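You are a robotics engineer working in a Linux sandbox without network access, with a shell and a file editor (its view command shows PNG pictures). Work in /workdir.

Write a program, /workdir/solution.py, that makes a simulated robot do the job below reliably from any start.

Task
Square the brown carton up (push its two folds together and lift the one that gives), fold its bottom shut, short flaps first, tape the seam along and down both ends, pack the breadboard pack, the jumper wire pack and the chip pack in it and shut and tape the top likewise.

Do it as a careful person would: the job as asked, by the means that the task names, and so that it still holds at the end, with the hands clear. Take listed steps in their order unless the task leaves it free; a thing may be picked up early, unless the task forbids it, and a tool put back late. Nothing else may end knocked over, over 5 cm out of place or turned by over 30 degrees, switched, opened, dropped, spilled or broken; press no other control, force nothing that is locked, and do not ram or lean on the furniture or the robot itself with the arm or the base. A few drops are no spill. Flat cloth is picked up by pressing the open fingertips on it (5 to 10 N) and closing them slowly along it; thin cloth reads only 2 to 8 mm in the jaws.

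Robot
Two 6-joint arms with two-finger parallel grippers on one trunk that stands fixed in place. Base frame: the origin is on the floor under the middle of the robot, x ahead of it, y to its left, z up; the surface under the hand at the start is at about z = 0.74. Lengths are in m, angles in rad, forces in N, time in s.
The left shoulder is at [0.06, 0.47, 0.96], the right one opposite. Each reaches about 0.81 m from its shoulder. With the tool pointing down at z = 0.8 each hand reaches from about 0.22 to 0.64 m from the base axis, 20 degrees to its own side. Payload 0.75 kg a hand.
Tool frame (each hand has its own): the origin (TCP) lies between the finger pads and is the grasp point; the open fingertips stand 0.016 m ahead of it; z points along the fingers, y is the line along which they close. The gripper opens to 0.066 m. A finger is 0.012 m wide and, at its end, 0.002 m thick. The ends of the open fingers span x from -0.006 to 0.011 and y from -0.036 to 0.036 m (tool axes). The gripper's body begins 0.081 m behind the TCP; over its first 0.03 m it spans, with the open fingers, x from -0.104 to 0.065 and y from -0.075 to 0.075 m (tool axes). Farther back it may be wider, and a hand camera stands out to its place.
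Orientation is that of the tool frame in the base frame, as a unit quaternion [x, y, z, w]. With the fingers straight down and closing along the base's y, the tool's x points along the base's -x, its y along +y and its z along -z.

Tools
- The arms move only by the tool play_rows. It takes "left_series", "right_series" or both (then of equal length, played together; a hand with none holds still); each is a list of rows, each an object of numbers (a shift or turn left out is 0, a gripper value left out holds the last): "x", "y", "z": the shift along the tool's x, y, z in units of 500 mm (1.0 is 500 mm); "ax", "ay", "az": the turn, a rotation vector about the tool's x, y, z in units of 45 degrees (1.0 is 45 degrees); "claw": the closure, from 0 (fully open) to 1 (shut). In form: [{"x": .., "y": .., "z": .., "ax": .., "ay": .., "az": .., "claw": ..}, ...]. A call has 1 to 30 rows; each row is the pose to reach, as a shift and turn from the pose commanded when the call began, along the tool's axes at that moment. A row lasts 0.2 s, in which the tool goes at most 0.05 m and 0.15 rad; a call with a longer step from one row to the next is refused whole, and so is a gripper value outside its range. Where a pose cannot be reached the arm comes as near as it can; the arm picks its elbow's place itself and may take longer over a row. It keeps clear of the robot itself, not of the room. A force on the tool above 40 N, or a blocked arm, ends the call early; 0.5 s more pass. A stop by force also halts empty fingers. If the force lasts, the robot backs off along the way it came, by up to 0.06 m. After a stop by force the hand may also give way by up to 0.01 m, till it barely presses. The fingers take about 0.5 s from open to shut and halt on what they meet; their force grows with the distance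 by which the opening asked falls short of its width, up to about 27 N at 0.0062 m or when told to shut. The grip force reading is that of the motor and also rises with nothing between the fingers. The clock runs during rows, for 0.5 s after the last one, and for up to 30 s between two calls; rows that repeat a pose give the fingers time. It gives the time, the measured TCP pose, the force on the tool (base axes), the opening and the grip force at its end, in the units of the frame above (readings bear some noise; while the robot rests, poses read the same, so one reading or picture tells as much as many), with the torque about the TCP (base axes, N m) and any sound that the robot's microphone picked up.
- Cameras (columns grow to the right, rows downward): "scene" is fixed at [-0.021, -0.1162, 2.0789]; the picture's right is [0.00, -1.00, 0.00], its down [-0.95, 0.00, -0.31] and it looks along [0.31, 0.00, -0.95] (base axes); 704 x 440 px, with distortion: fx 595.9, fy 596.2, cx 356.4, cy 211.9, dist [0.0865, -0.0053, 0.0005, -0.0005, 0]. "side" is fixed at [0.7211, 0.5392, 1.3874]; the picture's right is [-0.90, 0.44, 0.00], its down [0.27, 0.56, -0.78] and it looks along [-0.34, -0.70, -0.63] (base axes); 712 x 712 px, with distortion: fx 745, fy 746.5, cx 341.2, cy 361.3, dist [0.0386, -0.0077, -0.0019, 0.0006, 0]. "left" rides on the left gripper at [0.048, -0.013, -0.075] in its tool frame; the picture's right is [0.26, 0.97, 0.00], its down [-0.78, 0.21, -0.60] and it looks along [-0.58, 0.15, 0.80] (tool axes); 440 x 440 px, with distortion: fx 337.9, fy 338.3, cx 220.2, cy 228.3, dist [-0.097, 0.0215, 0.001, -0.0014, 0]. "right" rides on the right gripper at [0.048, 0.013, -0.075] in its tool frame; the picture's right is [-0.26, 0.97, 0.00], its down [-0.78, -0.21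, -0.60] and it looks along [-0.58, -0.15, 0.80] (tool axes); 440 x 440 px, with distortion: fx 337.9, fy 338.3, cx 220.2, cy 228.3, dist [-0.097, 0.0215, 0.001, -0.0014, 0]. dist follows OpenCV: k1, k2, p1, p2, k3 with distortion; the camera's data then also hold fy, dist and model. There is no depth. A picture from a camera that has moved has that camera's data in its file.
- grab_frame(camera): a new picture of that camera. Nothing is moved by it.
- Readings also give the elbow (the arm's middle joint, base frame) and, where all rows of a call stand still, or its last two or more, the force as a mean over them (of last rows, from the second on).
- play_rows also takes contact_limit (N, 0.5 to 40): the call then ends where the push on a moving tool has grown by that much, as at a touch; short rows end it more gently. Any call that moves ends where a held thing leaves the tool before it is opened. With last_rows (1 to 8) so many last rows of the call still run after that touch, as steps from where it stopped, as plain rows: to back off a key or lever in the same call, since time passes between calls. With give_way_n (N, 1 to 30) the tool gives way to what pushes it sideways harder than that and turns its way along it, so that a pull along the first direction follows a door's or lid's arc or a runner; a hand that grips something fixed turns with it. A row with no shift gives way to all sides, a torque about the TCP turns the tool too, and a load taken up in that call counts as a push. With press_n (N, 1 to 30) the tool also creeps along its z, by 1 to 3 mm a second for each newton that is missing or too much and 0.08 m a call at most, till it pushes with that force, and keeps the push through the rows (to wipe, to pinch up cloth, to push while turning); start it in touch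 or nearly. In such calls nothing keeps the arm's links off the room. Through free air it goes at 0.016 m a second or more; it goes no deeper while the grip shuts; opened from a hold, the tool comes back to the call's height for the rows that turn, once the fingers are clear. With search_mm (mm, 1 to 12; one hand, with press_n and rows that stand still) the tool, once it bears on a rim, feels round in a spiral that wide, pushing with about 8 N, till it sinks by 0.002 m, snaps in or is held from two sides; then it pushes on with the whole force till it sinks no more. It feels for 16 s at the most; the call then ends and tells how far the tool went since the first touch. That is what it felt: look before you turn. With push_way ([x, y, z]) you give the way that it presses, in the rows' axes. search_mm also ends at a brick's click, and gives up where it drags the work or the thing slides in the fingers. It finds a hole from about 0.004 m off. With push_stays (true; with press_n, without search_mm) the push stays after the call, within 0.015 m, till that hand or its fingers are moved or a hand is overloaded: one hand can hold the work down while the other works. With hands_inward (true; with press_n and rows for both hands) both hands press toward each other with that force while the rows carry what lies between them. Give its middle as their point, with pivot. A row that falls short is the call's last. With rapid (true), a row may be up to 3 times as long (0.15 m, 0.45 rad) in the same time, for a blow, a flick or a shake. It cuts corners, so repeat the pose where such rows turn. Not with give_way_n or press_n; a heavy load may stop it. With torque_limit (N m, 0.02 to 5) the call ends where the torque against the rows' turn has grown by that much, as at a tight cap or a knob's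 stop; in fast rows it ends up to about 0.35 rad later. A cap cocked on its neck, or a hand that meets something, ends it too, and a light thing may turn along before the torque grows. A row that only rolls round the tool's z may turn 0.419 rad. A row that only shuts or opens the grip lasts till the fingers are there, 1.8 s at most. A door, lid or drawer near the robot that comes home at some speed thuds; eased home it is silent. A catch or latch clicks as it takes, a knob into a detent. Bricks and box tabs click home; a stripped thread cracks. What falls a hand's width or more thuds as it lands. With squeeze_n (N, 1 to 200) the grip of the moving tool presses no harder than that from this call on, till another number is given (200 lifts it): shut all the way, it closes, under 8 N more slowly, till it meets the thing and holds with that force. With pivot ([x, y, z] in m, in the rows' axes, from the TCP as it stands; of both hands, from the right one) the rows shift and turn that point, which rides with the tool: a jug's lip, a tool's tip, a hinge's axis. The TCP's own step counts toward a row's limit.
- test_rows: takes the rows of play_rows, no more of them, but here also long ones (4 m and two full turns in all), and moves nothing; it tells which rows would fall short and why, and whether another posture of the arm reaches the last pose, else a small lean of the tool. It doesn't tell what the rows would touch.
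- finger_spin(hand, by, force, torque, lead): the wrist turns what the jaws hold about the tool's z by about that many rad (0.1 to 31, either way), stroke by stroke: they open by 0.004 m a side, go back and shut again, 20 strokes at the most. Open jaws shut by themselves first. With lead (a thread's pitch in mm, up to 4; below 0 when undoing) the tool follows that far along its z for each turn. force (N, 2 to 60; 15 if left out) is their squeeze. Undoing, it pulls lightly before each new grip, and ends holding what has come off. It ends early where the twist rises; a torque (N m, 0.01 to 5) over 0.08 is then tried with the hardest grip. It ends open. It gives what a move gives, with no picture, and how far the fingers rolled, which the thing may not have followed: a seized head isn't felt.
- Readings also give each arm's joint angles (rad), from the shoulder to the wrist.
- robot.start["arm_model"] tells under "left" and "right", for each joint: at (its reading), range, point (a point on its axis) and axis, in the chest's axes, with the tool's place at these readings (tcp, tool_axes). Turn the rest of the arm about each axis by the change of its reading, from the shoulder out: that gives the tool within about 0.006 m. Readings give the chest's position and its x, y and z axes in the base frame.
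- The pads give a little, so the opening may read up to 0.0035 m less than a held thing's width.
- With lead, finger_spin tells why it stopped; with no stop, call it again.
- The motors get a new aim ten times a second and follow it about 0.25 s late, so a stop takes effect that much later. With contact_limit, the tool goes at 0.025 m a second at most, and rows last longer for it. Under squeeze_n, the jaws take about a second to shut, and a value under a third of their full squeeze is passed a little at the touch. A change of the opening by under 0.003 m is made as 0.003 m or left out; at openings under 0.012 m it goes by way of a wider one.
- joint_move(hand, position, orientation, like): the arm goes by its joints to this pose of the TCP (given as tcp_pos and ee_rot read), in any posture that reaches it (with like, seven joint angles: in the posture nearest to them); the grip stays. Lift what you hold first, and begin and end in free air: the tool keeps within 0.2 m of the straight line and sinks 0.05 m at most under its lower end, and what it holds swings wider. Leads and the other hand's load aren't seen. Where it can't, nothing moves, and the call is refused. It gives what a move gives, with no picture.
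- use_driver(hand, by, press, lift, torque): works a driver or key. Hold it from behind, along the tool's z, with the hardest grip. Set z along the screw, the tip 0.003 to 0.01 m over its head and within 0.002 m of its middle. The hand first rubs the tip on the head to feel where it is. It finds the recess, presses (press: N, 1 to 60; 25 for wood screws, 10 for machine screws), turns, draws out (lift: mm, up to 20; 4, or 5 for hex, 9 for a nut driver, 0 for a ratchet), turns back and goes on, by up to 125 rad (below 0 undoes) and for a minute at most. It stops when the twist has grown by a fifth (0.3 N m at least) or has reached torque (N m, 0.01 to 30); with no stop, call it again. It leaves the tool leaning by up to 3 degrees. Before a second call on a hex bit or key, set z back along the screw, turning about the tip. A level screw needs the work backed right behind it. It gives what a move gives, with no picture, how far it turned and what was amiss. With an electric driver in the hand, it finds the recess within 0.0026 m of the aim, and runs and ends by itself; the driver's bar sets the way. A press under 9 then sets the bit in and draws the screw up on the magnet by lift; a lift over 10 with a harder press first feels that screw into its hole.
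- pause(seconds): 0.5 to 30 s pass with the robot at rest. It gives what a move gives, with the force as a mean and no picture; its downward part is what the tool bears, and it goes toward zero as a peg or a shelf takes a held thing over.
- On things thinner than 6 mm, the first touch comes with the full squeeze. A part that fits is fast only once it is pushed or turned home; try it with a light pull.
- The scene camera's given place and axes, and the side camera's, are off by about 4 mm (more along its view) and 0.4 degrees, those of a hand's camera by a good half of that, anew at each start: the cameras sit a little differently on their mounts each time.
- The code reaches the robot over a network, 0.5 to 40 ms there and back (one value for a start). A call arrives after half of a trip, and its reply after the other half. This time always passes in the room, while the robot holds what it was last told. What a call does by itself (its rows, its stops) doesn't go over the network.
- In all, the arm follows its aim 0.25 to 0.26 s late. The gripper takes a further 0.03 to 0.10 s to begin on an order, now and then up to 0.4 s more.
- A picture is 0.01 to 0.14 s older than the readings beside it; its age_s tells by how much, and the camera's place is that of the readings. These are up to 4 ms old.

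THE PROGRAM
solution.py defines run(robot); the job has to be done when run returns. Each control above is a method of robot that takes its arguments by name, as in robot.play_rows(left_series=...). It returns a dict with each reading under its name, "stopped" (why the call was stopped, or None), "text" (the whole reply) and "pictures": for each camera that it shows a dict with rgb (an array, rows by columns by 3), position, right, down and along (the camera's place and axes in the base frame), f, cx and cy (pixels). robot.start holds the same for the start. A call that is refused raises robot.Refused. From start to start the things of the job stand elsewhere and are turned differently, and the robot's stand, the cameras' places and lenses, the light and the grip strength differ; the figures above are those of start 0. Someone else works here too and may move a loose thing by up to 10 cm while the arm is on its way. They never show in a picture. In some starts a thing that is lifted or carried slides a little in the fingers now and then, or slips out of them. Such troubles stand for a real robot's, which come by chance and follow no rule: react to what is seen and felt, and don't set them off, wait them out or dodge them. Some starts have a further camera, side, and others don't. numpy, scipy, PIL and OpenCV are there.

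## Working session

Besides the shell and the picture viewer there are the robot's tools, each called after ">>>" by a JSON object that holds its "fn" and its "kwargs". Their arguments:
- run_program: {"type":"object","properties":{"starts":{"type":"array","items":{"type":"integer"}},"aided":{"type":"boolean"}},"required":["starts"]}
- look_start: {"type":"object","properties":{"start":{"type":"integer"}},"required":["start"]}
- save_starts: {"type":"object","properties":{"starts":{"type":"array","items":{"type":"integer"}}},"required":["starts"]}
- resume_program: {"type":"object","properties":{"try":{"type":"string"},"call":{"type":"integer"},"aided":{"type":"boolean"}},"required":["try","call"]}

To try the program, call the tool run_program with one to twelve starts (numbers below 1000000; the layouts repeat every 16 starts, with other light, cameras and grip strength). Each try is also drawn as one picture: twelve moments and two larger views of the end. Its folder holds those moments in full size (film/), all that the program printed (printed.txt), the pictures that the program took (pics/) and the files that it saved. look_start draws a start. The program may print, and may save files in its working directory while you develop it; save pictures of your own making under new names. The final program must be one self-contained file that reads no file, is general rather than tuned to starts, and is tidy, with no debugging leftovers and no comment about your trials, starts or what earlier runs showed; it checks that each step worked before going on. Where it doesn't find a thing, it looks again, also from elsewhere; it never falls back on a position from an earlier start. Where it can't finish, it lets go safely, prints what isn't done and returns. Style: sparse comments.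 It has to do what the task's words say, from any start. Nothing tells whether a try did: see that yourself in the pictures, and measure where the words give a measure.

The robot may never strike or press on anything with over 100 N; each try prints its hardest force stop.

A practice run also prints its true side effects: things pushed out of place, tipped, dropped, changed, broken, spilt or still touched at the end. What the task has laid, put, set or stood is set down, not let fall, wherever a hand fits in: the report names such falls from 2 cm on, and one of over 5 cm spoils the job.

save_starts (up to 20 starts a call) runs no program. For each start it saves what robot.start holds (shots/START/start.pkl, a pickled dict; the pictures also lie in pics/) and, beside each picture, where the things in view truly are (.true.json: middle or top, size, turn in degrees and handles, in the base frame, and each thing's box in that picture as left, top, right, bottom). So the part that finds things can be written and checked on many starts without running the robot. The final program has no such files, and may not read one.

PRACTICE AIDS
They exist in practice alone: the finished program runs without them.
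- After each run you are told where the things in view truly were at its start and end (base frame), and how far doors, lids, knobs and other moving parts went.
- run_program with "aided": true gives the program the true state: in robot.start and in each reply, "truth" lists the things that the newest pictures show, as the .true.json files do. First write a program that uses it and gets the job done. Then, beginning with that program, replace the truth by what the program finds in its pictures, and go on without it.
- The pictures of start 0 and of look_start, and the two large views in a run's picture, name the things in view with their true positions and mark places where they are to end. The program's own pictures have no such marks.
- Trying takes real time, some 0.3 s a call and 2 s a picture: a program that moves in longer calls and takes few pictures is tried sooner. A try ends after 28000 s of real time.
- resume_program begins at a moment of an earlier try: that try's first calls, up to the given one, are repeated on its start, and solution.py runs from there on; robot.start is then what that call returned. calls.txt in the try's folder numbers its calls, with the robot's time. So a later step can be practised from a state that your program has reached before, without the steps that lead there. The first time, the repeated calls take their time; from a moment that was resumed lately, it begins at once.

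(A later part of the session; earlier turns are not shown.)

```bash
cd /workdir && cat p/c_eye.py p/d_look.py
```

```text
# Seeing: things are told by their tint (log red/green, log blue/green) and placed by their outline against the table

TINT = {"table": V(-0.24, -0.28), "bench": V(-0.04, 0.07), "card": V(0.27, -0.45), "roll": V(0.45, -0.9),
        "red": V(0.8, -0.25), "blue": V(-0.4, 0.35), "green": V(-0.7, -0.6)}
RANGE = {"table": ((-0.42, -0.45), (-0.1, -0.12)), "bench": ((-0.15, -0.04), (0.04, 0.19)),
         "card": ((0.17, -0.7), (0.42, -0.33)), "roll": ((0.33, -2), (0.75, -0.74)),
         "red": ((0.7, -0.6), (3, 0.2)), "blue": ((-2, 0.24), (-0.2, 2)), "green": ((-3, -2), (-0.55, -0.42))}
CUBE = np.array([[a, b, c] for a in (-0.5, 0.5) for b in (-0.5, 0.5) for c in (-0.5, 0.5)])
CELL, BLEED = 0.002, 0.3
GRID = np.dstack(np.meshgrid(np.arange(0.12, 0.78, CELL), np.arange(-0.7, 0.7, CELL), indexing="ij"))


def grown(mask, n):
    return cv2.dilate(mask.astype(np.uint8), cv2.getStructuringElement(cv2.MORPH_ELLIPSE, (2 * n + 1, 2 * n + 1))) > 0


class View:
    def __init__(self, picture, cast=0.0):
        self.p = V(*picture["position"])
        self.R = Rot.from_matrix(np.column_stack([picture[k] for k in ("right", "down", "along")])).as_matrix()
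        self.f = picture["f"]
        self.K = np.array([[self.f, 0, picture["cx"]], [0, picture.get("fy", self.f), picture["cy"]], [0, 0, 1]])
        self.dist = V(*picture.get("dist", [0] * 5))
        self.rgb = cv2.GaussianBlur(np.asarray(picture["rgb"], np.float32), (0, 0), 0.7) + 4
        self.tint = np.log(self.rgb[..., ::2] / self.rgb[..., 1:2]) - cast
        table = self.mask("table")
        more = np.median(self.tint[table], 0) - TINT["table"] if table.mean() > 0.08 else 0.0
        self.tint, self.cast = self.tint - more, cast + more

    def moved(self, R, shift):
        """The same picture, with the camera turned about its middle and shifted."""
        view = copy.copy(self)
        view.R, view.p = R @ self.R, self.p + shift
        return view

    def mask(self, kind):
        low, high = RANGE[kind]
        mask = ndimage.binary_opening(((self.tint > low) & (self.tint < high)).all(-1), np.ones((2, 2)))
        if kind == "bench" and mask.any():
            # White labels have the bench's tint.
            return mask & ~grown(self.rgb[..., 1] > 1.7 * np.median(self.rgb[mask][:, 1]), 2)
        return mask

    def ideal(self, pixels):
        """Pixels as directions (x, y, 1) in the camera's axes."""
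        if not len(pixels):
            return np.zeros((0, 2))
        return cv2.undistortPoints(np.asarray(pixels, float).reshape(-1, 1, 2), self.K, self.dist).reshape(-1, 2)

    def flat(self, points):
        local = (points - self.p) @ self.R
        return local[..., :2] / np.maximum(local[..., 2:], 0.02)

    def pixels(self, points):
        xy = self.flat(points)
        r2 = np.minimum((xy ** 2).sum(-1, keepdims=True), 1.5)
        return xy * (1 + self.dist[0] * r2 + self.dist[1] * r2 ** 2) * np.diag(self.K)[:2] + self.K[:2, 2]

    def at_height(self, xy, z):
        rays = np.c_[xy, np.ones(len(xy))] @ self.R.T
        return self.p + rays * ((z - self.p[2]) / np.minimum(rays[:, 2:], -0.01))

    def plan(self, kind, z):
        """The mask of this kind on the grid, as if all lay at the height z."""
        pixels = self.pixels(np.dstack([GRID, np.full(GRID.shape[:2], z)])).astype(np.float32)
        return cv2.remap(self.mask(kind).astype(np.uint8), pixels, None, cv2.INTER_NEAREST) > 0

    def outline(self, kind, ground="table"):
        way = TINT[kind] - TINT[ground]
        level = (self.tint - TINT[ground]) @ way / (way @ way) - 0.5
        both = grown(self.mask(kind), 2) & grown(self.mask(ground), 2)
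        found = []
        for dx, dy in ((1, 0), (0, 1)):
            ahead = np.roll(level, (-dy, -dx), (0, 1))
            y, x = np.nonzero((both & (level * ahead < 0))[:-1, :-1])
            part = level[y, x] / (level[y, x] - ahead[y, x])
            found.append(np.c_[x + dx * part, y + dy * part])
        return self.ideal(np.vstack(found))

    def gaps(self, outline, parts):
        """How far, in pixels, each point of an outline lies outside a model made of convex parts."""
        gaps = np.full(len(outline), 9.0)
        for corners in self.flat(parts):
            hull = corners[cv2.convexHull(corners.astype(np.float32), returnPoints=False)[:, 0]]
            sides = np.roll(hull, -1, 0) - hull
            normals = sides[:, ::-1] * (1, -1) / (np.hypot(*sides.T)[:, None] + 1e-12)
            gaps = np.minimum(gaps, (normals @ outline.T - (normals * hull).sum(1)[:, None]).max(0))
        return gaps * self.f - BLEED

    def traced(self, corners, outline):
        """The share of a convex part's edge along which the outline runs."""
        hull = cv2.convexHull(self.flat(corners).astype(np.float32))[:, 0]
        sides = np.roll(hull, -1, 0) - hull
        edge = np.vstack([p + side * np.linspace(0, 1, 1 + min(int(np.hypot(*side) * self.f / 2), 300), False)[:, None]
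                          for p, side in zip(hull, sides)])
        shown = (np.abs(edge * self.f) < self.K[:2, 2]).all(1).mean()
        near = max(2 / self.f, 0.002 / np.linalg.norm(corners.mean(0) - self.p))
        return (KDTree(outline).query(edge)[0] < near).mean() / max(shown, 0.7) if len(outline) else 0.0

    def fills(self, corners, kind):
        """Whether this kind covers much of a convex part, and ends with it."""
        inside = np.zeros(self.tint.shape[:2], np.uint8)
        cv2.fillConvexPoly(inside, cv2.convexHull(np.round(self.pixels(corners)).astype(np.int32)), 1)
        mask, n = self.mask(kind), max(2, round(inside.sum() ** 0.5 / 12))
        rim = grown(inside, 3 * n) & ~grown(inside, n)
        return inside.any() and mask[inside > 0].mean() > 0.15 and mask[rim].mean() < 0.05


def blobs(mask, join=0):
    """The grid points of each patch in a mask, the largest first."""
    labels, n = ndimage.label(grown(mask, join))
    return sorted((GRID[(labels == k + 1) & mask] for k in range(n)), key=len, reverse=True)


def rectangle(points):
    """The middle, the sides and the long side's turn of the smallest rectangle round the points."""
    middle, sides, angle = cv2.minAreaRect(points.astype(np.float32))
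    return V(*middle), V(max(sides), min(sides)), angle + 90 * (sides[0] < sides[1])


def wrapped(angle, period=180):
    return (angle + period / 2) % period - period / 2


def sightings(views, model, gate, ground="table"):
    """For each view and kind, the outline within `gate` metres of the model's."""
    found = []
    for k, view in enumerate(views):
        for kind, parts in model.items():
            outline = view.outline(kind, ground)
            near = np.abs(view.gaps(outline, parts)) < gate * view.f / np.linalg.norm(parts.mean((0, 1)) - view.p)
            found.append((k, kind, outline[near][::1 + near.sum() // 300]))
    return found


def misfit(views, seen, model):
    return np.concatenate([views[k].gaps(outline, model[kind]) for k, kind, outline in seen])


def fitted(views, model, start, doubt, gate=0.02, ground="table"):
    """The values that make the model's outline fit the views, and how many points agree."""
    seen = sightings(views, model(*start), gate, ground)
    values = solve(lambda x: misfit(views, seen, model(*x)), V(*start), V(*doubt))
    return values, int((np.abs(misfit(views, seen, model(*values))) < 1.5).sum())


def block(middle, axes, size):
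    return middle + CUBE * size @ axes.T


def solve(errors, start, doubt, scales=(12, 6, 3, 2, 1, 1, 1)):
    """A robust fit. errors(x) gives pixels; doubt is how far each value may be from its start."""
    x, ones = np.zeros(len(start)), np.eye(len(start))
    for scale in scales:
        e = errors(start + x * doubt)
        slopes = np.array([errors(start + (x + 0.002 * one) * doubt) - e for one in ones]) / 0.002
        step = np.zeros(len(x))
        for _ in range(4):
            weighed = slopes * 0.2 / (scale ** 2 + (e + step @ slopes) ** 2)
            step = -np.linalg.solve(weighed @ slopes.T + ones, weighed @ e + x)
        x += step
    return start + x * doubt


# The things

LONG, SHORT, HIGH, FLAP, BOARD = 0.2, 0.14, 0.101, 0.07, 0.0037
SLOT = 0.004


def carton(middle, axes, shear=90, bottom=(0, 0, 0, 0), top=(0, 0, 0, 0)):
    """Its twelve panels. axes: from bottom to top, along the long walls, from the front wall to the back one.
    Flap angles go front, right, back, left."""
    slant = SHORT * V(0, -cos(shear), sin(shear)) / 2
    corners = [Y * LONG / 2 - slant, -Y * LONG / 2 - slant, -Y * LONG / 2 + slant, Y * LONG / 2 + slant]
    parts = []
    for k in range(4):
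        side = corners[(k + 1) % 4] - corners[k]
        width, along = np.linalg.norm(side), unit(side)
        out = V(0, -along[2], along[1])
        centre = corners[k] + side / 2 + out * BOARD / 2
        parts.append(block(centre, np.array([X, along, out]).T, (HIGH, width, BOARD)))
        for end, angle in ((-X, bottom[k]), (X, top[k])):
            way, face = end * cos(angle) - out * sin(angle), out * cos(angle) + end * sin(angle)
            hinge = centre + end * (HIGH / 2 + 0.001 - BOARD * (k % 2))
            parts.append(block(hinge + way * FLAP / 2, np.array([way, along, face]).T, (FLAP, width - 2 * SLOT, BOARD)))
    return middle + np.array(parts) @ axes.T


def lying(x, y, yaw, shear=2.2):
    """The carton on its front wall, whose middle is at x, y."""
    W = Rz(yaw)
    return {"card": carton(V(x, y, TABLE + BOARD) + W @ V(0, -cos(shear), sin(shear)) * SHORT / 2, W, shear)}


PACKS = {"breadboard pack": ("blue", V(0.092, 0.057, 0.02)), "jumper wire pack": ("red", V(0.086, 0.044, 0.026)),
         "chip pack": ("green", V(0.064, 0.042, 0.024))}


class Pack:
    """A pack as it lies: its middle, its turn, and its length, width and height."""

    def __init__(self, name, middle, yaw, size):
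        self.name, self.middle, self.yaw, self.size = name, middle, yaw, size
        self.ground = middle[2] - size[2] / 2

    def depth(self, points):
        """How far the points are inside it."""
        return (self.size / 2 - np.abs((points - self.middle) @ Rz(self.yaw))).min(-1)


def disc(x, y, radius):
    """A round part of the gun that is as wide as the tape."""
    return np.array([V(x + radius * cos(a), y + radius * sin(a), z) for a in range(0, 360, 10) for z in (0.005, 0.054)])


NOSE, ROLLER_RADIUS = V(0.104, -0.0597, 0.029), 0.0125
GUN_TAPE = np.array([disc(0, 0, 0.054), np.r_[disc(*NOSE[:2], ROLLER_RADIUS)[:-2], disc(0, 0, 0.054)[8:10]]])


class Gun:
    """The tape gun at rest: the place c of its roll and the way its nose points.
    tilt is 0 if it lies right, 180 if it lies the wrong way up, and 90 or -90 if it stands on edge."""
    HEIGHT_AND_PITCH = {0: (0.0295, 0), 180: (0.0295, 0), 90: (0.059, -7), -90: (0.054, -21)}

    def __init__(self, x, y, yaw, tilt=0):
        self.c, self.yaw, self.tilt, self.W = V(x, y, TABLE), yaw, tilt, Rz(yaw)

    def model(self):
        height, pitch = self.HEIGHT_AND_PITCH[self.tilt]
        axes = self.W @ Ry(pitch) @ Rx(self.tilt)
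        roll = np.vstack(GUN_TAPE) if self.tilt == -90 else GUN_TAPE[0]
        parts = {"roll": roll, "red": block(V(-0.1243, -0.0258, 0.0295), np.eye(3), (0.128, 0.021, 0.028))}
        return {kind: self.c + UP * height + (part[None] - UP * 0.0295) @ axes.T for kind, part in parts.items()}

    def refitted(self, views, doubt=0.01):
        pose, agree = fitted(views, lambda *pose: Gun(*pose, self.tilt).model(), (*self.c[:2], self.yaw), (doubt, doubt, 500 * doubt))
        return Gun(*pose, self.tilt), agree

    def grip(self, back=0.0843, pitch=-38, lean=0, spin=0):
        """The TCP's pose on the handle."""
        return self.c + self.W @ V(-back, -0.027 * cos(self.tilt), 0.026), self.W @ Rx(lean) @ Ry(pitch) @ DOWN @ Rz(spin)

    def apart(self, other):
        return np.linalg.norm(other.c - self.c), wrapped(other.yaw - self.yaw, 360)

    def near(self, other):
        far, turned = self.apart(other)
        return far < 0.02 and abs(turned) < 10

    def toward(self, other, part):
        """On the way to the other pose, the shift comes before the turn."""
        yaw = self.yaw + self.apart(other)[1] * part ** 2
        start, end = (gun.c - gun.W[:, 0] * 0.037 for gun in (self, other))
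        x, y, _ = start + (end - start) * part * (2 - part) + Rz(yaw)[:, 0] * 0.037
        return Gun(x, y, yaw, self.tilt)


# Looking for things, and learning the errors of the arms and cameras

REST = {"left": V(0.24, 0.27, 1.06), "right": V(0.24, -0.45, 1.06)}
EYE = V(0.048, 0, -0.075)
SIGHT = unit(V(-0.42, 0, 0.91))
SURVEY = {"left": (V(0.3, 0.1, TABLE), V(0.5, 0.1, TABLE), V(0.4, -0.1, TABLE), V(0.36, 0.42, BENCH)),
          "right": (V(0.4, -0.48, TABLE), V(0.3, -0.3, TABLE), V(0.45, -0.2, TABLE))}
ON_TABLE, ON_BENCH = np.abs(GRID[..., 1] + 0.04) < 0.28, (GRID[..., 1] > 0.22) & (GRID[..., 0] < 0.53)
ARM_DOUBT = np.r_[0.02, 0.007, 0.01, 0.06, 0.06, 0.06, [0.003] * 3, [0.004] * 3, [0.002] * 3]


def tour(postures, start, n):
    """n postures that differ much from each other, in a short order."""
    apart = lambda a, b: np.linalg.norm((a - b) * (2, 2, 2, 1, 1, 0.7))
    chosen, way = postures[:1], [start]
    while len(chosen) < min(n, len(postures)):
        chosen.append(max(postures, key=lambda q: min(apart(q, other) for other in chosen)))
    while chosen:
        way.append(chosen.pop(int(np.argmin([apart(q, way[-1]) for q in chosen]))))
    return way[1:]


class Seeing(Arms):
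    def __init__(self, robot):
        super().__init__(robot)
        self.errors = {"left": np.zeros(15), "right": np.zeros(15), "scene": np.zeros(6)}
        self.cast = {}

    def rest(self, hands=HANDS):
        for h in hands:
            self.arm[h].use(np.zeros(3))
        self.swing({h: (REST[h], DOWN, 0) for h in hands})

    def raw(self, camera):
        view = View(self.robot.grab_frame(camera=camera)["pictures"][camera], self.cast.get(camera, 0.0))
        self.cast[camera] = view.cast
        return camera, view, joints_of(self.reply, camera) if camera in HANDS else None

    @staticmethod
    def base_shift(h, errors):
        """The readings are nearly right with the arm straight ahead."""
        ahead = posture(h, V(0.4, SHOULDER[h][1], 0.85), DOWN)
        return errors[6:9] + fk(h, ahead)[0] - fk(h, ahead + errors[:6])[0]

    def corrected(self, camera, view, q, errors):
        """errors of a hand: joint offsets, base shift, camera turn, camera shift; else turn and shift."""
        if q is None:
            return view.moved(rv(errors[:3]), errors[3:])
        (p0, R0), (p1, R1) = fk(camera, q), fk(camera, q + errors[:6])
        place = p1 + self.base_shift(camera, errors) + R1 @ (R0.T @ (view.p - p0) + errors[12:])
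        return view.moved(R1 @ rv(errors[9:12]) @ R0.T, place - view.p)

    def look(self, camera="scene"):
        return self.corrected(*self.raw(camera), self.errors[camera])

    def vantages(self, h, target, distances=(0.3,)):
        """Postures, in free air, from which the hand's camera sees the target; the upright ones first."""
        a, found = self.arm[h], []
        for tilt, pitch, spin, far in product((10, 25, 40, 55), (0, -20, 20), (0, 40, -40, 80, -80, 120, -120), distances):
            R = Rx(-SIDE[h] * tilt) @ Ry(pitch) @ Rz(-SIDE[h] * spin) @ DOWN
            p = target - R @ (EYE + SIGHT * far)
            q, wrist = a.posture(p, R), p - R[:, 2] * HAND
            if (a.margin(q) > 0.25 and q[4] > 0.35 and abs(q[3]) < 1.7 and 0.2 < p[0] < 0.52 and p[2] > 0.87
                    and min(p[1], wrist[1]) > -0.52 and (R @ SIGHT)[2] < -0.6):
                found.append(q)
        return found

    def peer(self, h, q):
        self.arm[h].use(np.zeros(3))
        self.swing({h: (*self.arm[h].fk(q), 0)}, hold=2)

    def around(self, middle, u, hands=HANDS, apart=0.03):
        """Views of the carton from its ends and from above."""
        goals = {}
        for h in hands:
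            a, target = self.arm[h], middle + SIDE[h] * u * apart
            poses = [a.fk(q) for q in self.vantages(h, target, (0.33,))]
            goals[h] = (*max(poses, key=lambda pose: -pose[1] @ SIGHT @ (SIDE[h] * u + UP), default=(REST[h], DOWN)), 0)
            a.use(np.zeros(3))
        self.swing(goals, hold=2)
        views = [self.look(h) for h in hands]
        self.rest(hands)
        return views + [self.look()]

    def unmoved(self, carton):
        """A last look before the hands touch the carton."""
        view = self.look()
        gaps = np.abs(misfit([view], sightings([view], carton.model(), 0.11), carton.model()))
        if (gaps > 4).sum() > 30 + 0.25 * len(gaps):
            raise Trouble("the carton has been moved")

    def search(self, what, spot, hands=HANDS):
        """spot(view) finds the thing or gives None. Looks from above first, then with the hands."""
        found = spot(self.look())
        for h in hands:
            if found is not None:
                break
            for target in SURVEY[h]:
                for q in self.vantages(h, target)[:found is None]:
                    self.peer(h, q)
                    found = spot(self.look(h))
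                    found = spot(self.look()) if found is None else found
            self.rest([h])
        if found is None:
            raise Unseen(f"the {what} is not to be seen")
        return found

    @staticmethod
    def spot_card(view):
        """The carton's rough place and turn, whichever way it stands."""
        for points in blobs(view.plan("card", 0.83) | view.plan("roll", 0.83), 3)[:1]:
            if len(points) > 3000:
                middle, _, angle = rectangle(points)
                return middle, wrapped(angle - 15, 90) + 15

    @staticmethod
    def spot_flat(view):
        for points in blobs(view.plan("card", TABLE + 0.01), 2)[:1]:
            middle, sides, angle = rectangle(points)
            if np.abs(sides - (0.34, 0.24)).max() < 0.05:
                yaw = wrapped(angle - 90)
                return fitted([view], lying, (*middle + Rz(yaw)[:2, 1] * SHORT / 2, yaw), (0.02, 0.02, 5))[0]

    @staticmethod
    def spot_gun(view):
        best, found, red = 0.7, None, GRID[view.plan("red", TABLE + 0.04)]
        roll = view.plan("roll", TABLE + 0.05) & (GRID[..., 0] < 0.68)
        for tilt, points in ((tilt, points) for tilt in Gun.HEIGHT_AND_PITCH for points in blobs(roll, 16 if tilt else 2)[:3]):
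            if len(points) > (200 if tilt else 700):
                (x, y), _ = cv2.minEnclosingCircle(points[np.linalg.norm(points - np.median(points, 0), axis=1) < 0.07].astype(np.float32))
                back = 0.025 * (tilt == -90)
                guesses = [Gun(x - back * cos(yaw), y - back * sin(yaw), yaw, tilt) for yaw in range(-180, 180, 5)]
                covered = lambda gun: (np.abs((red - gun.grip(0.125)[0][:2]) @ gun.W[:2, :2]) < (0.06, 0.015)).all(1).sum()
                gun = max(guesses, key=covered).refitted([view], 0.02)[0]
                shares = [view.traced(parts[0], view.outline(kind)) for kind, parts in gun.model().items()]
                if min(shares) > 0.2 and sum(shares) > best:
                    best, found = sum(shares), gun
        return found

    @staticmethod
    def spot_roll(view):
        """However the gun has come to rest: a point on the line of sight to its roll, that line, and the way to its handle."""
        z = TABLE + 0.06
        roll, red = view.plan("roll", z), view.plan("red", z) & (GRID[..., 1] < 0.1)
        bulk = ndimage.gaussian_filter((roll | red) * 1.0, 12) * (grown(red, 30) & grown(roll, 20))
        if bulk.max() > 0.35:
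            middle = V(*GRID[bulk == bulk.max()][0], z)
            return middle, unit(middle - view.p), unit(V(*GRID[red].mean(0), z) - middle)

    @staticmethod
    def spot_pack(name, view):
        kind, size = PACKS[name]
        best, found = 0.4, None
        for (ground, z, area), (join, gate) in product((("table", TABLE, ON_TABLE), ("bench", BENCH, ON_BENCH)), ((7, 0.03), (1, 0.012))):
            outline = view.outline(kind, ground)
            for points in blobs(view.plan(kind, z + size[2]) & area, join)[:4]:
                middle, sides, yaw = rectangle(points)
                for lie, start in product((size, size[[0, 2, 1]], size[[1, 2, 0]]), (yaw, yaw + 90)):
                    if len(points) < 60 or sides[0] > size[0] + 0.05 or best > (0.8 if lie is size else 0.6):
                        break
                    model = lambda x, y, turn: {kind: block(V(x, y, z + lie[2] / 2), Rz(turn), lie)[None]}
                    pose = fitted([view], model, (*middle, start), (0.015, 0.015, 20), gate, ground)[0]
                    (x, y, turn), _ = fitted([view], model, pose, (0.005, 0.005, 5), 0.005, ground)
                    corners = model(x, y, turn)[kind][0]
                    score = view.traced(corners, outline) * (1 if lie is size else 0.8)
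                    if score > best and view.fills(corners, kind):
                        best, found = score, Pack(name, V(x, y, z + lie[2] / 2), turn, lie)
        return found

    def calibrate(self):
        """Both hands look at the flat carton from many sides; what makes all views agree is the errors."""
        for _ in range(3):
            flat = self.search("flat carton", self.spot_flat)
            middle = V(*flat[:2], TABLE) - Rz(flat[2])[:, 1] * SHORT / 2
            shots = []
            for h in HANDS:
                for q in tour(self.vantages(h, middle + SIDE[h] * Y * 0.05, (0.23, 0.31)), self.arm[h].q, 9):
                    self.peer(h, q)
                    shots.append(self.raw(h))
                self.rest([h])
            shots.append(self.raw("scene"))
            again = self.spot_flat(self.corrected(*shots[-1], self.errors["scene"]))
            if again is None or np.abs((again - flat) / (0.004, 0.004, 1)).max() > 1:
                continue
            parts = lambda x: {"left": x[3:18], "right": x[18:33], "scene": x[33:]}
            views = lambda x: [self.corrected(*shot, parts(x)[shot[0]]) for shot in shots]
            x, doubt = np.r_[flat, np.zeros(36)], np.r_[0.02, 0.02, 3, ARM_DOUBT, ARM_DOUBT, [0.007] * 3, [0.005] * 3]
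            seen = sightings(views(x), lying(*flat), 0.06)
            x = solve(lambda x: misfit(views(x), seen, lying(*x[:3])), x, doubt, (40, 30, 20, 12, 6, 3, 2, 1, 1, 1))
            good = (np.abs(misfit(views(x), seen, lying(*x[:3]))) < 1.5).mean()
            if good > 0.7:
                self.errors = parts(x)
                for h, a in self.arm.items():
                    a.offsets, a.base = self.errors[h][:6], self.base_shift(h, self.errors[h])
                    a.read(self.reply)
                    self.travel(h, a.posture(REST[h], DOWN))
                return
        raise Trouble("the cameras do not agree on where the carton is")
```

```bash
cd /workdir && cat p/e_packs.py p/m_job.py
```

```text
# Handling the packs

def hand_points():
    """Points of the open hand, in tool axes: fingers, crossbar, housing, camera stalk and wrist."""
    boxes = [((0.002, s * (0.0345 + 0.15 * d), 0.016 - d), (0.017 + 0.6 * d, 0.003 + 0.3 * d, 0))
             for s in (1, -1) for d in np.arange(0, 0.07, 0.01)]
    boxes += [((0, 0, -0.093), (0.06, 0.15, 0.03)), ((-0.07, 0, -0.12), (0.076, 0.05, 0.043)),
              ((0.048, 0, -0.08), (0.034, 0.045, 0.018)), ((0, 0, -0.16), (0.07, 0.07, 0.1))]
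    return np.vstack([V(*middle) + np.array(list(product(np.linspace(-0.5, 0.5, 2 + 5 * (size[2] > 0)), repeat=3))) * size
                      for middle, size in boxes])


HAND_POINTS = hand_points()
CARRY_HEIGHT, HOVER, HANDY = 0.89, V(0.02, 0, -0.075), V(0.46, 0.12)


class Packing(Seeing):
    carried = None

    def reaches(self, h, points, R):
        a = self.arm[h]
        return all(a.margin(q) > 0.08 and q[2] > 0.58 and q[4] > 0.2 for q in (a.posture(p, R) for p in points))

    def drag(self, moves, force=6.0):
        """Press a fingertip on something and draw it along the table. moves: hand -> (from, to)."""

        def pose(h, p):
            home = SHOULDER[h] - p
            turn = Rz(math.degrees(math.atan2(-SIDE[h] * home[0], SIDE[h] * home[1])))
            for R in (turn @ leaning(h, tilt) for tilt in range(10, 47, 6)):
                if self.reaches(h, [p - R @ self.arm[h].tip + UP * z for z in (0, 0.07)], R):
                    break
            return p, R

        for h in moves:
            self.arm[h].use(V(0.002, SIDE[h] * 0.0345, 0.016))
        self.swing({h: (start + UP * 0.07, pose(h, start)[1], 0) for h, (start, _) in moves.items()})
        self.steer({h: (start + UP * 0.006,) for h, (start, _) in moves.items()})
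        for part in (0, 0.5, 1, 1):
            self.steer({h: pose(h, start + (end - start) * part) for h, (start, end) in moves.items()},
                       {h: -UP * force for h in moves}, step=0.012 if part else 0.004, by_force=False)
        for h in moves:
            self.arm[h].relax()
        self.go({h: [(self.arm[h].at + UP * 0.01,), (self.arm[h].at + UP * 0.07,)] for h in moves})
        self.rest(moves)

    def find_pack(self, name):
        pack = self.spot_pack(name, self.look("left"))
        if pack is None:
            self.go({"left": (V(*self.left.at[:2], max(self.left.at[2], 0.96)),)})
            self.rest()
            pack = self.search(name, partial(self.spot_pack, name), ["left"])
        return pack

    @staticmethod
    def grasp(pack, turn, lean, depth=1.0, ahead=0.0):
        """The TCP's pose with the jaws across the pack and the hand leaning along it."""
        low, W = max(pack.ground + 0.003, pack.ground + pack.size[2] - depth), Rz(pack.yaw + turn)
        return V(*pack.middle[:2], low + 0.016 * cos(lean) + 0.009 * abs(sin(lean))) + W[:, 0] * ahead, W @ Ry(lean) @ DOWN

    def can_grasp(self, pack, way):
        p, R = self.grasp(pack, *way)
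        x, y, z = (points := p + HAND_POINTS @ R.T).T
        floor = np.where(x < 0.195, PLATFORM + 0.01, np.where(y > 0.23, BENCH, pack.ground))
        return (self.reaches("left", [p, p - R[:, 2] * 0.08, V(*p[:2], CARRY_HEIGHT)], R) and (z > floor).all()
                and all(other.depth(points).max() < -0.003 for name, other in self.things.items() if name != pack.name))

    def pick(self, name, choose):
        """Take the pack in the way that choose(pack) gives. False if there is no such way."""
        L, pack, steady = self.left, self.things[name], False
        for _ in range(4):
            way = choose(pack)
            if way is None:
                return False
            p, R = self.grasp(pack, *way)
            L.use(np.zeros(3))
            self.swing({"left": (p + R @ HOVER, R, 0)}, hold=1)
            if steady:
                break
            before, pack = pack, self.find_pack(name)
            pack.yaw = before.yaw + wrapped(pack.yaw - before.yaw)
            self.things[name] = pack
            steady = np.linalg.norm(pack.middle - before.middle) < 0.012 and abs(pack.yaw - before.yaw) < 10
            if steady and np.linalg.norm(L.at - p) < 0.09:
                break
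            self.go({"left": (V(*L.at[:2], max(L.at[2], CARRY_HEIGHT)),)})
        else:
            raise Trouble(f"the {name} is not where it was seen")
        p, R = self.grasp(pack, *way)
        self.steer({"left": (p + UP * (pack.size[2] + 0.004), R)})
        self.settle(["left"], 0.001)
        self.steer({"left": (p,)}, step=0.01)
        if L.pos[2] > p[2] + 0.005 and L.push[2] < -8:
            raise Trouble(f"the fingers came down on the {name}")
        self.settle(["left"], 0.004, tries=1)
        self.go({"left": (None, None, 1)}, hold=4)
        if abs(L.width - pack.size[1]) > 0.005:
            raise Trouble(f"the fingers missed the {name}")
        self.carried = pack, way
        self.go({"left": (V(*p[:2], CARRY_HEIGHT),)}, 0.02)
        self.check_pack()
        return True

    def holds_pack(self):
        return self.carried is not None and self.left.width > 0.01

    def check_pack(self):
        if not self.holds_pack():
            raise Trouble(f"the {self.carried[0].name} has slipped out")

    def put(self, p, R):
        """Set the held pack down with the TCP at about p, and let go."""
        self.steer({"left": (p + UP * 0.012, R)})
        self.steer({"left": (p + UP * 0.004,)}, step=0.006)
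        self.feel(["left"], far=0.012, force=3.0)
        self.left.relax()
        self.go({"left": (None, None, max(0.0, 1 - (self.carried[0].size[1] + 0.012) / 0.066))}, hold=2)
        self.carried = None

    def bench_spots(self):
        free = np.zeros(GRID.shape[:2], bool)
        for y in (0.38, 0.47, 0.56):
            self.peer("left", self.vantages("left", V(0.38, y, BENCH))[0])
            free |= self.look("left").plan("bench", BENCH)
        free = ndimage.uniform_filter(free.astype(float), (65, 41)) > 0.97
        spots = []
        for x, y in sorted(GRID[free & (GRID[..., 1] > 0.39)].tolist(), key=lambda p: p[1] + 2 * abs(p[0] - 0.375)):
            spot = V(x, y, BENCH)
            if all(abs(x - other[0]) > 0.13 or abs(y - other[1]) > 0.085 for other in spots) and 0.3 < x < 0.5:
                spots.append(spot)
        if len(spots) < len(PACKS):
            raise Trouble("there is no room to set the packs aside")
        return spots

    def parking(self, pack, way):
        """The hand's pose that sets the pack, held in this way, on its spot on the bench; None if there is none."""
        parked = Pack(pack.name, self.spots[pack.name] + UP * pack.size[2] / 2, 0, pack.size)
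        return next((self.grasp(parked, turn, *way[1:]) for turn in (0, 180) if self.can_grasp(parked, (turn, *way[1:]))), None)

    def way_aside(self, pack):
        turns = sorted((0, 180), key=lambda turn: abs(wrapped(pack.yaw + turn + 20, 360)))
        return next(((turn, lean) for lean in (0, -12, 12, -24, 24, -36, 36) for turn in turns
                     if self.can_grasp(pack, (turn, lean)) and self.parking(pack, (turn, lean))), None)

    def lay_aside(self):
        pose = self.parking(*self.carried)
        if pose is None:
            raise Trouble("there is no room to set the pack down")
        p, R = pose
        self.swing({"left": (V(*p[:2], CARRY_HEIGHT), R)})
        self.check_pack()
        self.put(p, R)
        self.go({"left": [(V(*p[:2], CARRY_HEIGHT),), (p + R @ HOVER + UP * 0.025,)]}, hold=1)

    def set_aside(self, name):
        """Carry the pack to its spot on the bench or, if it can't be grasped, draw it to a better place."""
        if self.pick(name, self.way_aside):
            return self.lay_aside()
        pack = self.things[name]
        top = pack.middle + UP * pack.size[2] / 2
        goal = HANDY if pack.ground < BENCH - 0.01 else self.spots[name][:2]
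        self.drag({"left": (top, top + np.r_[capped(goal - top[:2], 0.1), 0])})

    def stow(self, name, box, floor):
        """Lay the pack in the middle of the carton, where the short flaps pass it when they fold."""
        L = self.left
        lean, depth = (-22, 0.013) if floor < TABLE + 0.015 else (-17, 0.016)

        def choose(pack):
            way = (wrapped(pack.yaw) - pack.yaw, lean, depth, pack.size[0] / 4)
            return way if pack.ground > BENCH - 0.01 and self.can_grasp(pack, way) else None

        if not self.pick(name, choose):
            self.set_aside(name)
            self.things[name] = self.find_pack(name)
            return self.rest()
        pack, way = self.carried
        p, R = self.grasp(Pack(name, V(*box.at(0, 0.009, 0)[:2], floor + pack.size[2] / 2), box.yaw, pack.size), 0, *way[1:])
        self.go({"left": (V(*L.at[:2], 0.96),)})
        self.swing({"left": (V(*p[:2], 0.96), R)})
        self.check_pack()
        self.unmoved(box)
        self.steer({"left": (V(*p[:2], 0.945),)})
        self.steer({"left": (V(*p[:2], 0.87),)})
        self.put(p, R)
        self.go({"left": (V(*p[:2], 0.96),)}, 0.02)
        self.rest()

    def packed(self, name, box):
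        within = (np.abs((GRID - box.c[:2]) @ box.W[:2, :2]) < (SHORT / 2, LONG / 2)).all(-1)
        shows = lambda camera: (self.look(camera).plan(PACKS[name][0], box.c[2] - HIGH / 2) & within).sum() > 50
        seen = shows("scene")
        for q in self.vantages("left", box.c)[:not seen]:
            self.peer("left", q)
            seen = shows("left")
            self.rest()
        return seen


# Squaring the carton up and turning it

ENDS = LONG / 2 + BOARD
FLAT_AT = V(0.34, -0.045, TABLE)
TURN_AT, LOAD_AT = V(0.37, -0.08), V(0.34, 0.01, 0)
FOLD_AT, NEAR_AT = V(0.355, -0.1, 35), V(0.38, -0.11, 30)
RIM = {"bottom": 0.912, "top": 0.8425}
FOLDS = ((0, 0, 0, 0), (0, 70, 0, 70), (90, 90, 90, 90), (35, 80, 35, 80), (35, 75, 0, 75), (0, 0, 0, 70), (0, 70, 0, 0))


class Tube:
    """The carton lying on its front wall, whose middle is c."""
    end, flaps = "side", ()

    def __init__(self, x, y, yaw, shear=2.2):
        self.c, self.yaw, self.shear, self.W = V(x, y, TABLE), yaw, shear, Rz(yaw)

    def model(self):
        return lying(*self.c[:2], self.yaw, self.shear)


class Box:
    """The standing carton: the middle c of its upper rim, u along the seam and v across it.
    Flap angles go far, right, near, left."""

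    def __init__(self, end, x, y, yaw, shear=90, *flaps):
        self.end, self.c, self.yaw, self.shear, self.flaps = end, V(x, y, RIM[end]), yaw, shear, flaps or (0,) * 4
        self.W = Rz(yaw)
        self.v, self.u = self.W[:, 0], self.W[:, 1]

    def at(self, u, v, z):
        return self.c + self.W @ V(v, u, z)

    def holds(self, points, room=0.0):
        """Which points lie within its walls and under its rim."""
        v, u, z = ((points - self.c) @ self.W).T
        return (np.abs(v) < SHORT / 2 + room) & (np.abs(u) < LONG / 2 + room) & (z < room)

    def toward(self, other, part):
        x, y, _ = self.c + (other.c - self.c) * part
        return Box(self.end, x, y, self.yaw + (other.yaw - self.yaw) * part)

    def model(self):
        lower = (90 * (self.end == "top"),) * 4
        return {"card": carton(self.c - UP * HIGH / 2, self.W @ Ry(-90), self.shear, lower, self.flaps)}

    def tape_in(self, views):
        """Which pieces of the strip show: eight along the seam, then three down each end."""

        def shows(view, spots, out):
            places = spots + self.v * np.add.outer((0, -0.045, 0.045), np.linspace(-0.006, 0.006, 5))[..., None, None]
            tint = ndimage.map_coordinates(view.tint[..., 1], view.pixels(places.reshape(-1, 3)).T[::-1], order=1)
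            middle, *beside = tint.reshape(3, 5, -1).mean(1)
            return unit(view.p - spots[0]) @ out > 0.3 and middle.max() < min(-0.75, np.min(beside) - 0.2, 0.85 * middle.min())

        depths = [0.011], [0.028], np.arange(0.032, 0.047, 0.002)
        pieces = [([self.at(u, 0, 0.002)], UP) for u in np.linspace(-0.09, 0.09, 8)]
        pieces += [([self.at(side * ENDS, 0, -z) for z in piece], side * self.u) for side in (-1, 1) for piece in depths]
        return np.array([any(shows(view, *piece) for view in views) for piece in pieces])


class Turning(Packing):
    def examine(self, middle, yaw, ends, hands=HANDS):
        """The carton as it is. ends: which of its side, bottom and top may be up."""
        W = Rz(yaw)
        views = self.around(V(*middle, 0.88), W[:, 1], hands)
        seen = sightings(views, {"card": block(V(*middle, 0.84), W, 0.2)[None]}, 0.1)
        errors = lambda carton: misfit(views, seen, carton.model())
        fits = []
        for x, y in V(*middle) + np.outer((0, -0.025, 0.02), (1, 0)):
            guesses = [(partial(Box, end), V(x, y, yaw, 88, *flaps), V(0.02, 0.02, 8, 5, 12, 12, 12, 12))
                       for end in ends if end != "side" for flaps in FOLDS]
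            guesses += [(Tube, V(*V(x, y) + W[:2, 1] * cos(shear) * SHORT / 2, yaw, shear), V(0.02, 0.02, 8, 15))
                        for shear in (2, 30, 60, 84) if "side" in ends]
            fits += [kind(*solve(lambda x: errors(kind(*x)), start, doubt, (25, 12, 6, 3, 2, 1, 1))) for kind, start, doubt in guesses]
            if max((np.abs(errors(fit)) < 3).mean() for fit in fits) > 0.85:
                break
        if "top" in ends and "bottom" in ends:
            # Shut and upside down, it has the same outline as upright and open; the tape tells them apart.
            fits = [fit for fit in fits if fit.end == "bottom" and fit.tape_in(views).mean() > 0.5] or [fit for fit in fits if fit.end == "top"]
        card, other = ([(k, "card", view.ideal(np.argwhere((view.mask("card") | view.mask("roll")) == wanted)[::97, ::-1]))
                        for k, view in enumerate(views)] for wanted in (True, False))

        def cost(fit):
            """Where the views don't tell, the flaps count as folded."""
            left_out, taken_in = misfit(views, card, fit.model()) > 3, misfit(views, other, fit.model()) < -3
            return np.minimum(np.abs(errors(fit)), 6).sum() + 6 * left_out.sum() + 3 * taken_in.sum() - 0.3 * sum(fit.flaps)

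        carton = min(fits, key=cost); DBG(fits, cost, errors)
        if (np.abs(errors(carton)) < 3).sum() < 50 + 0.55 * len(errors(carton)):
            raise Trouble("the carton does not stand as it should")
        if carton.end != "side":
            carton.tape = carton.tape_in(views)
            if carton.tape[:8].all() and not carton.tape.all():
                carton.tape |= carton.tape_in(self.around(carton.at(0, 0, -0.03), carton.u, hands, ENDS))
        return carton

    def find_carton(self, ends):
        return self.examine(*self.search("carton", self.spot_card), ends)

    def place_flat(self):
        """Draw the flat carton to where both hands can work on it."""
        for _ in range(5):
            flat = Tube(*self.search("flat carton", self.spot_flat))
            if np.abs(flat.c - FLAT_AT).max() < 0.012 and abs(flat.yaw) < 3:
                return flat
            grips = {"left": V(0, 0.06, 0.0085), "right": V(0, -0.16, 0.012)}
            far = {h: np.linalg.norm(flat.c + flat.W @ grip - SHOULDER[h]) for h, grip in grips.items()}
            if max(far.values()) > 0.725:
                grips = {min(far, key=far.get): V(0, -0.07, 0.012)}
            self.drag({h: (flat.c + flat.W @ grip, FLAT_AT + grip) for h, grip in grips.items()})
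        raise Trouble("the flat carton does not slide")

    def pinch_folds(self, flat):
        L, R, O, W = self.left, self.right, flat.c, flat.W
        ey = W[:, 1]
        L.use(V(0, -0.002, 0.012))
        R.use(V(0, -0.033, 0.012))
        self.swing({"left": (O + 0.118 * ey + 0.07 * UP, W @ leaning("left", 34), 1),
                    "right": (O - 0.258 * ey + 0.07 * UP, W @ leaning("right", 33), 0)})
        self.unmoved(flat)
        self.steer({h: (a.at - 0.053 * UP,) for h, a in self.arm.items()})
        self.steer({h: () for h in HANDS})
        floor = self.feel(HANDS)
        if any(place is None for place in floor.values()):
            raise Trouble("the fingertips did not find the table")
        self.floor = {h: floor[h][2] for h in HANDS}
        for h, rise in (("left", 0.0025), ("right", 0.008)):
            a = self.arm[h]
            a.at = V(*a.at[:2], floor[h][2] + rise)
        self.go({h: () for h in HANDS})
        for _ in range(2):
            self.steer({h: () for h in HANDS})
        for _ in range(5):
            self.steer({"left": (L.at - ey * 0.0038,), "right": (R.at + ey * 0.0034,)})
        for _ in range(15):
            if R.push @ ey > 7:
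                break
            force = ey * max(R.push @ ey + 2.5, 1)
            self.steer({"left": (), "right": (R.at + ey * 0.001,)}, {"right": force}, {"left": -force})

    def pop(self, W):
        """Push the folds together and lift the right one till the carton gives."""
        L, R = self.left, self.right
        ey = W[:, 1]
        span, force = np.linalg.norm(R.pos - L.pos), 12.5
        L.at = V(*L.pos[:2], L.at[2])
        for _ in range(25):
            way = unit(L.at - R.pos)
            high = R.at[2] > self.floor["right"] + 0.069
            force += high
            rise = 0.007 * np.cross(W[:, 0], way) * (R.push @ way > 9 and not high)
            self.steer({"left": (), "right": (R.at + rise,)}, {"right": way * force}, {"left": -ey * max(R.push @ ey, 0)})
            if span - np.linalg.norm(R.pos - L.pos) > 0.008 or force > 19:
                break
        R.relax()

    def square(self):
        flat = self.place_flat()
        L, R, W = self.left, self.right, flat.W
        ey = W[:, 1]
        self.pinch_folds(flat)
        hinge = V(*R.pos[:2], self.floor["right"] + 0.005) + ey * SHORT
        arc = lambda angle: hinge + SHORT * (UP * sin(angle) - ey * cos(angle))
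        self.pop(W)
        for angle in (40, 50, 60, 70, 80, 88, 94):
            self.steer({"left": (), "right": (arc(angle), W @ leaning("right", min(33, 60 - 0.55 * angle)))},
                       brace={"right": unit(L.at - arc(angle)) * 5, "left": -ey * 4}, step=0.008)
        down = {"right": -UP * 12}
        R.rebase()
        self.steer({"right": (None, W @ leaning("right", -1))}, down, step=0.008, by_force=False)
        R.use(V(0, 0.033, 0.014))
        self.steer({"right": (None, W @ leaning("right", -9))}, down, step=0.008, by_force=False)
        L.relax()
        self.go({"left": (L.at + ey * 0.02 + UP * 0.01,)}, 0.01)
        self.go({"left": [(L.at + ey * 0.05 + UP * 0.05,), (L.at + ey * 0.12 + UP * 0.2,)]})
        top = R.at
        hinge = hinge + top - arc(94)
        for angle in (104, 114, 124, 133):
            self.steer({"right": (arc(angle),)}, {"right": -UP * min(12, 40 - angle / 4)}, step=0.008, by_force=False)
        R.relax()
        self.go({"right": [(arc(angle) + UP * (133 - angle) / 2500,) for angle in range(123, 82, -10)]}, 0.012)
        self.go({"right": (R.at + UP * 0.08,)})
        self.rest()

    def clasp_pose(self, h, W, roll, tilt):
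        inward = -SIDE[h] * Y
        z = inward * cos(tilt) - UP * sin(tilt)
        return W @ Ry(roll) @ frame(z, np.cross(z, -(UP * cos(tilt) + inward * sin(tilt))))

    def clasp(self, carton, c, roll, tilt):
        """Take the carton between the fingertips of both hands, by its end walls."""
        W, u = carton.W, carton.W[:, 1]
        for a in self.arm.values():
            a.use(V(0, 0, 0.014))
        self.swing({h: (c + SIDE[h] * u * (ENDS + 0.06) + UP * 0.12, self.clasp_pose(h, W, roll, tilt), 0.25) for h in HANDS})
        self.unmoved(carton)
        self.steer({h: (c + SIDE[h] * u * (ENDS + 0.03),) for h in HANDS}, step=0.03)
        self.steer({h: (c + SIDE[h] * u * (ENDS + 0.012),) for h in HANDS})
        self.steer({h: (c + SIDE[h] * u * ENDS,) for h in HANDS}, step=0.006)
        for force in (3, 5, 7):
            self.carry([(c, W, roll, tilt)], 0.006, force)

    def carry(self, way, step=0.02, force=7.0):
        """way: the poses of the point between the hands. The hands are aimed at the walls where they are."""
        L, R = self.left, self.right
        u, onward = unit(L.at - R.at), way[-1][1][:, 1]
        wide = (L.pos - R.pos) @ u / 2 - ENDS
        if wide < -0.006:
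            raise Trouble("the carton is not between the hands")
        shift = np.clip((L.lead + R.lead + 0.7 * (L.at - L.pos + R.at - R.pos)) @ u / 2, -0.015, 0.015)
        for h, a in self.arm.items():
            a.lead, a.yields = a.lead - u * (a.lead @ u), False
            a.at, keep = a.at + u * ((a.pos - a.at) @ u), a.at
            a.trim()
            a.at, a.press = keep, -SIDE[h] * onward * force
            a.lead = rv(np.cross(u, onward)) @ (a.lead + u * (shift + SIDE[h] * wide))
        self.go({h: [(c + SIDE[h] * W[:, 1] * ENDS, self.clasp_pose(h, W, roll, tilt)) for c, W, roll, tilt in way] for h in HANDS}, step)

    def unclasp(self):
        u = unit(self.left.at - self.right.at)
        for a in self.arm.values():
            a.relax()
        self.go({h: (a.at + SIDE[h] * u * 0.012,) for h, a in self.arm.items()}, 0.004)
        self.go({h: [(a.at + SIDE[h] * u * 0.025,), (a.at + SIDE[h] * u * 0.03 + UP * 0.12, rv(np.cross(UP, u) * -0.4 * SIDE[h]) @ a.R)] for h, a in self.arm.items()})
        self.rest()

    def stand(self, tube):
        """Take up the lying tube and stand it on its top flaps."""
        W, level, aside = tube.W, np.eye(3), 0.028
        grip = tube.c + W @ V(-aside, -(SHORT / 2 + aside) / tan(tube.shear), BOARD + SHORT / 2 + aside)
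        high, down = V(*TURN_AT, 0.935), V(*TURN_AT, RIM["bottom"] - HIGH / 2 + aside)
        self.clasp(tube, grip, 90, 0)
        self.carry([(grip + UP * 0.03, W, 90, 0)])
        self.carry([(high, level, 90, 0)])
        for roll in range(105, 181, 15):
            self.carry([(high, level, roll, (90 - roll) / 7.5)], 0.012)
        self.carry([(down + UP * 0.01, level, 180, -12)], 0.01)
        self.carry([(down - UP * 0.002, level, 180, -12)], 0.005)
        self.unclasp()

    def slide(self, box, goal):
        """Shift and turn the standing carton on the table."""
        self.clasp(box, box.at(0, 0, -0.035), 0, 58)
        for step in (box.toward(goal, part) for part in (0.25, 0.5, 0.75, 1)):
            self.carry([(step.at(0, 0, -0.034), step.W, 0, 58)], 0.012)
        self.unclasp()

    def flip(self, box):
        """Turn the carton over onto its taped bottom."""
        level, below = np.eye(3), 0.034
        grip, high = box.at(0, 0, -below), V(*TURN_AT, 0.915)
        down = V(*TURN_AT, RIM["top"] - HIGH + below)
        self.clasp(box, grip, 195, -15)
        self.carry([(grip + UP * 0.02, box.W, 195, -15)])
        self.carry([(high, level, 195, -15)])
        for roll in range(180, 14, -15):
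            self.carry([(high, level, roll, (105 - roll) / 6)], 0.012)
        self.carry([(V(*TURN_AT, 0.84), level, 15, 20)], 0.012)
        self.carry([(down + UP * 0.01, level, 15, 30)], 0.01)
        self.carry([(down - UP * 0.002, level, 15, 32)], 0.005)
        self.unclasp()
```

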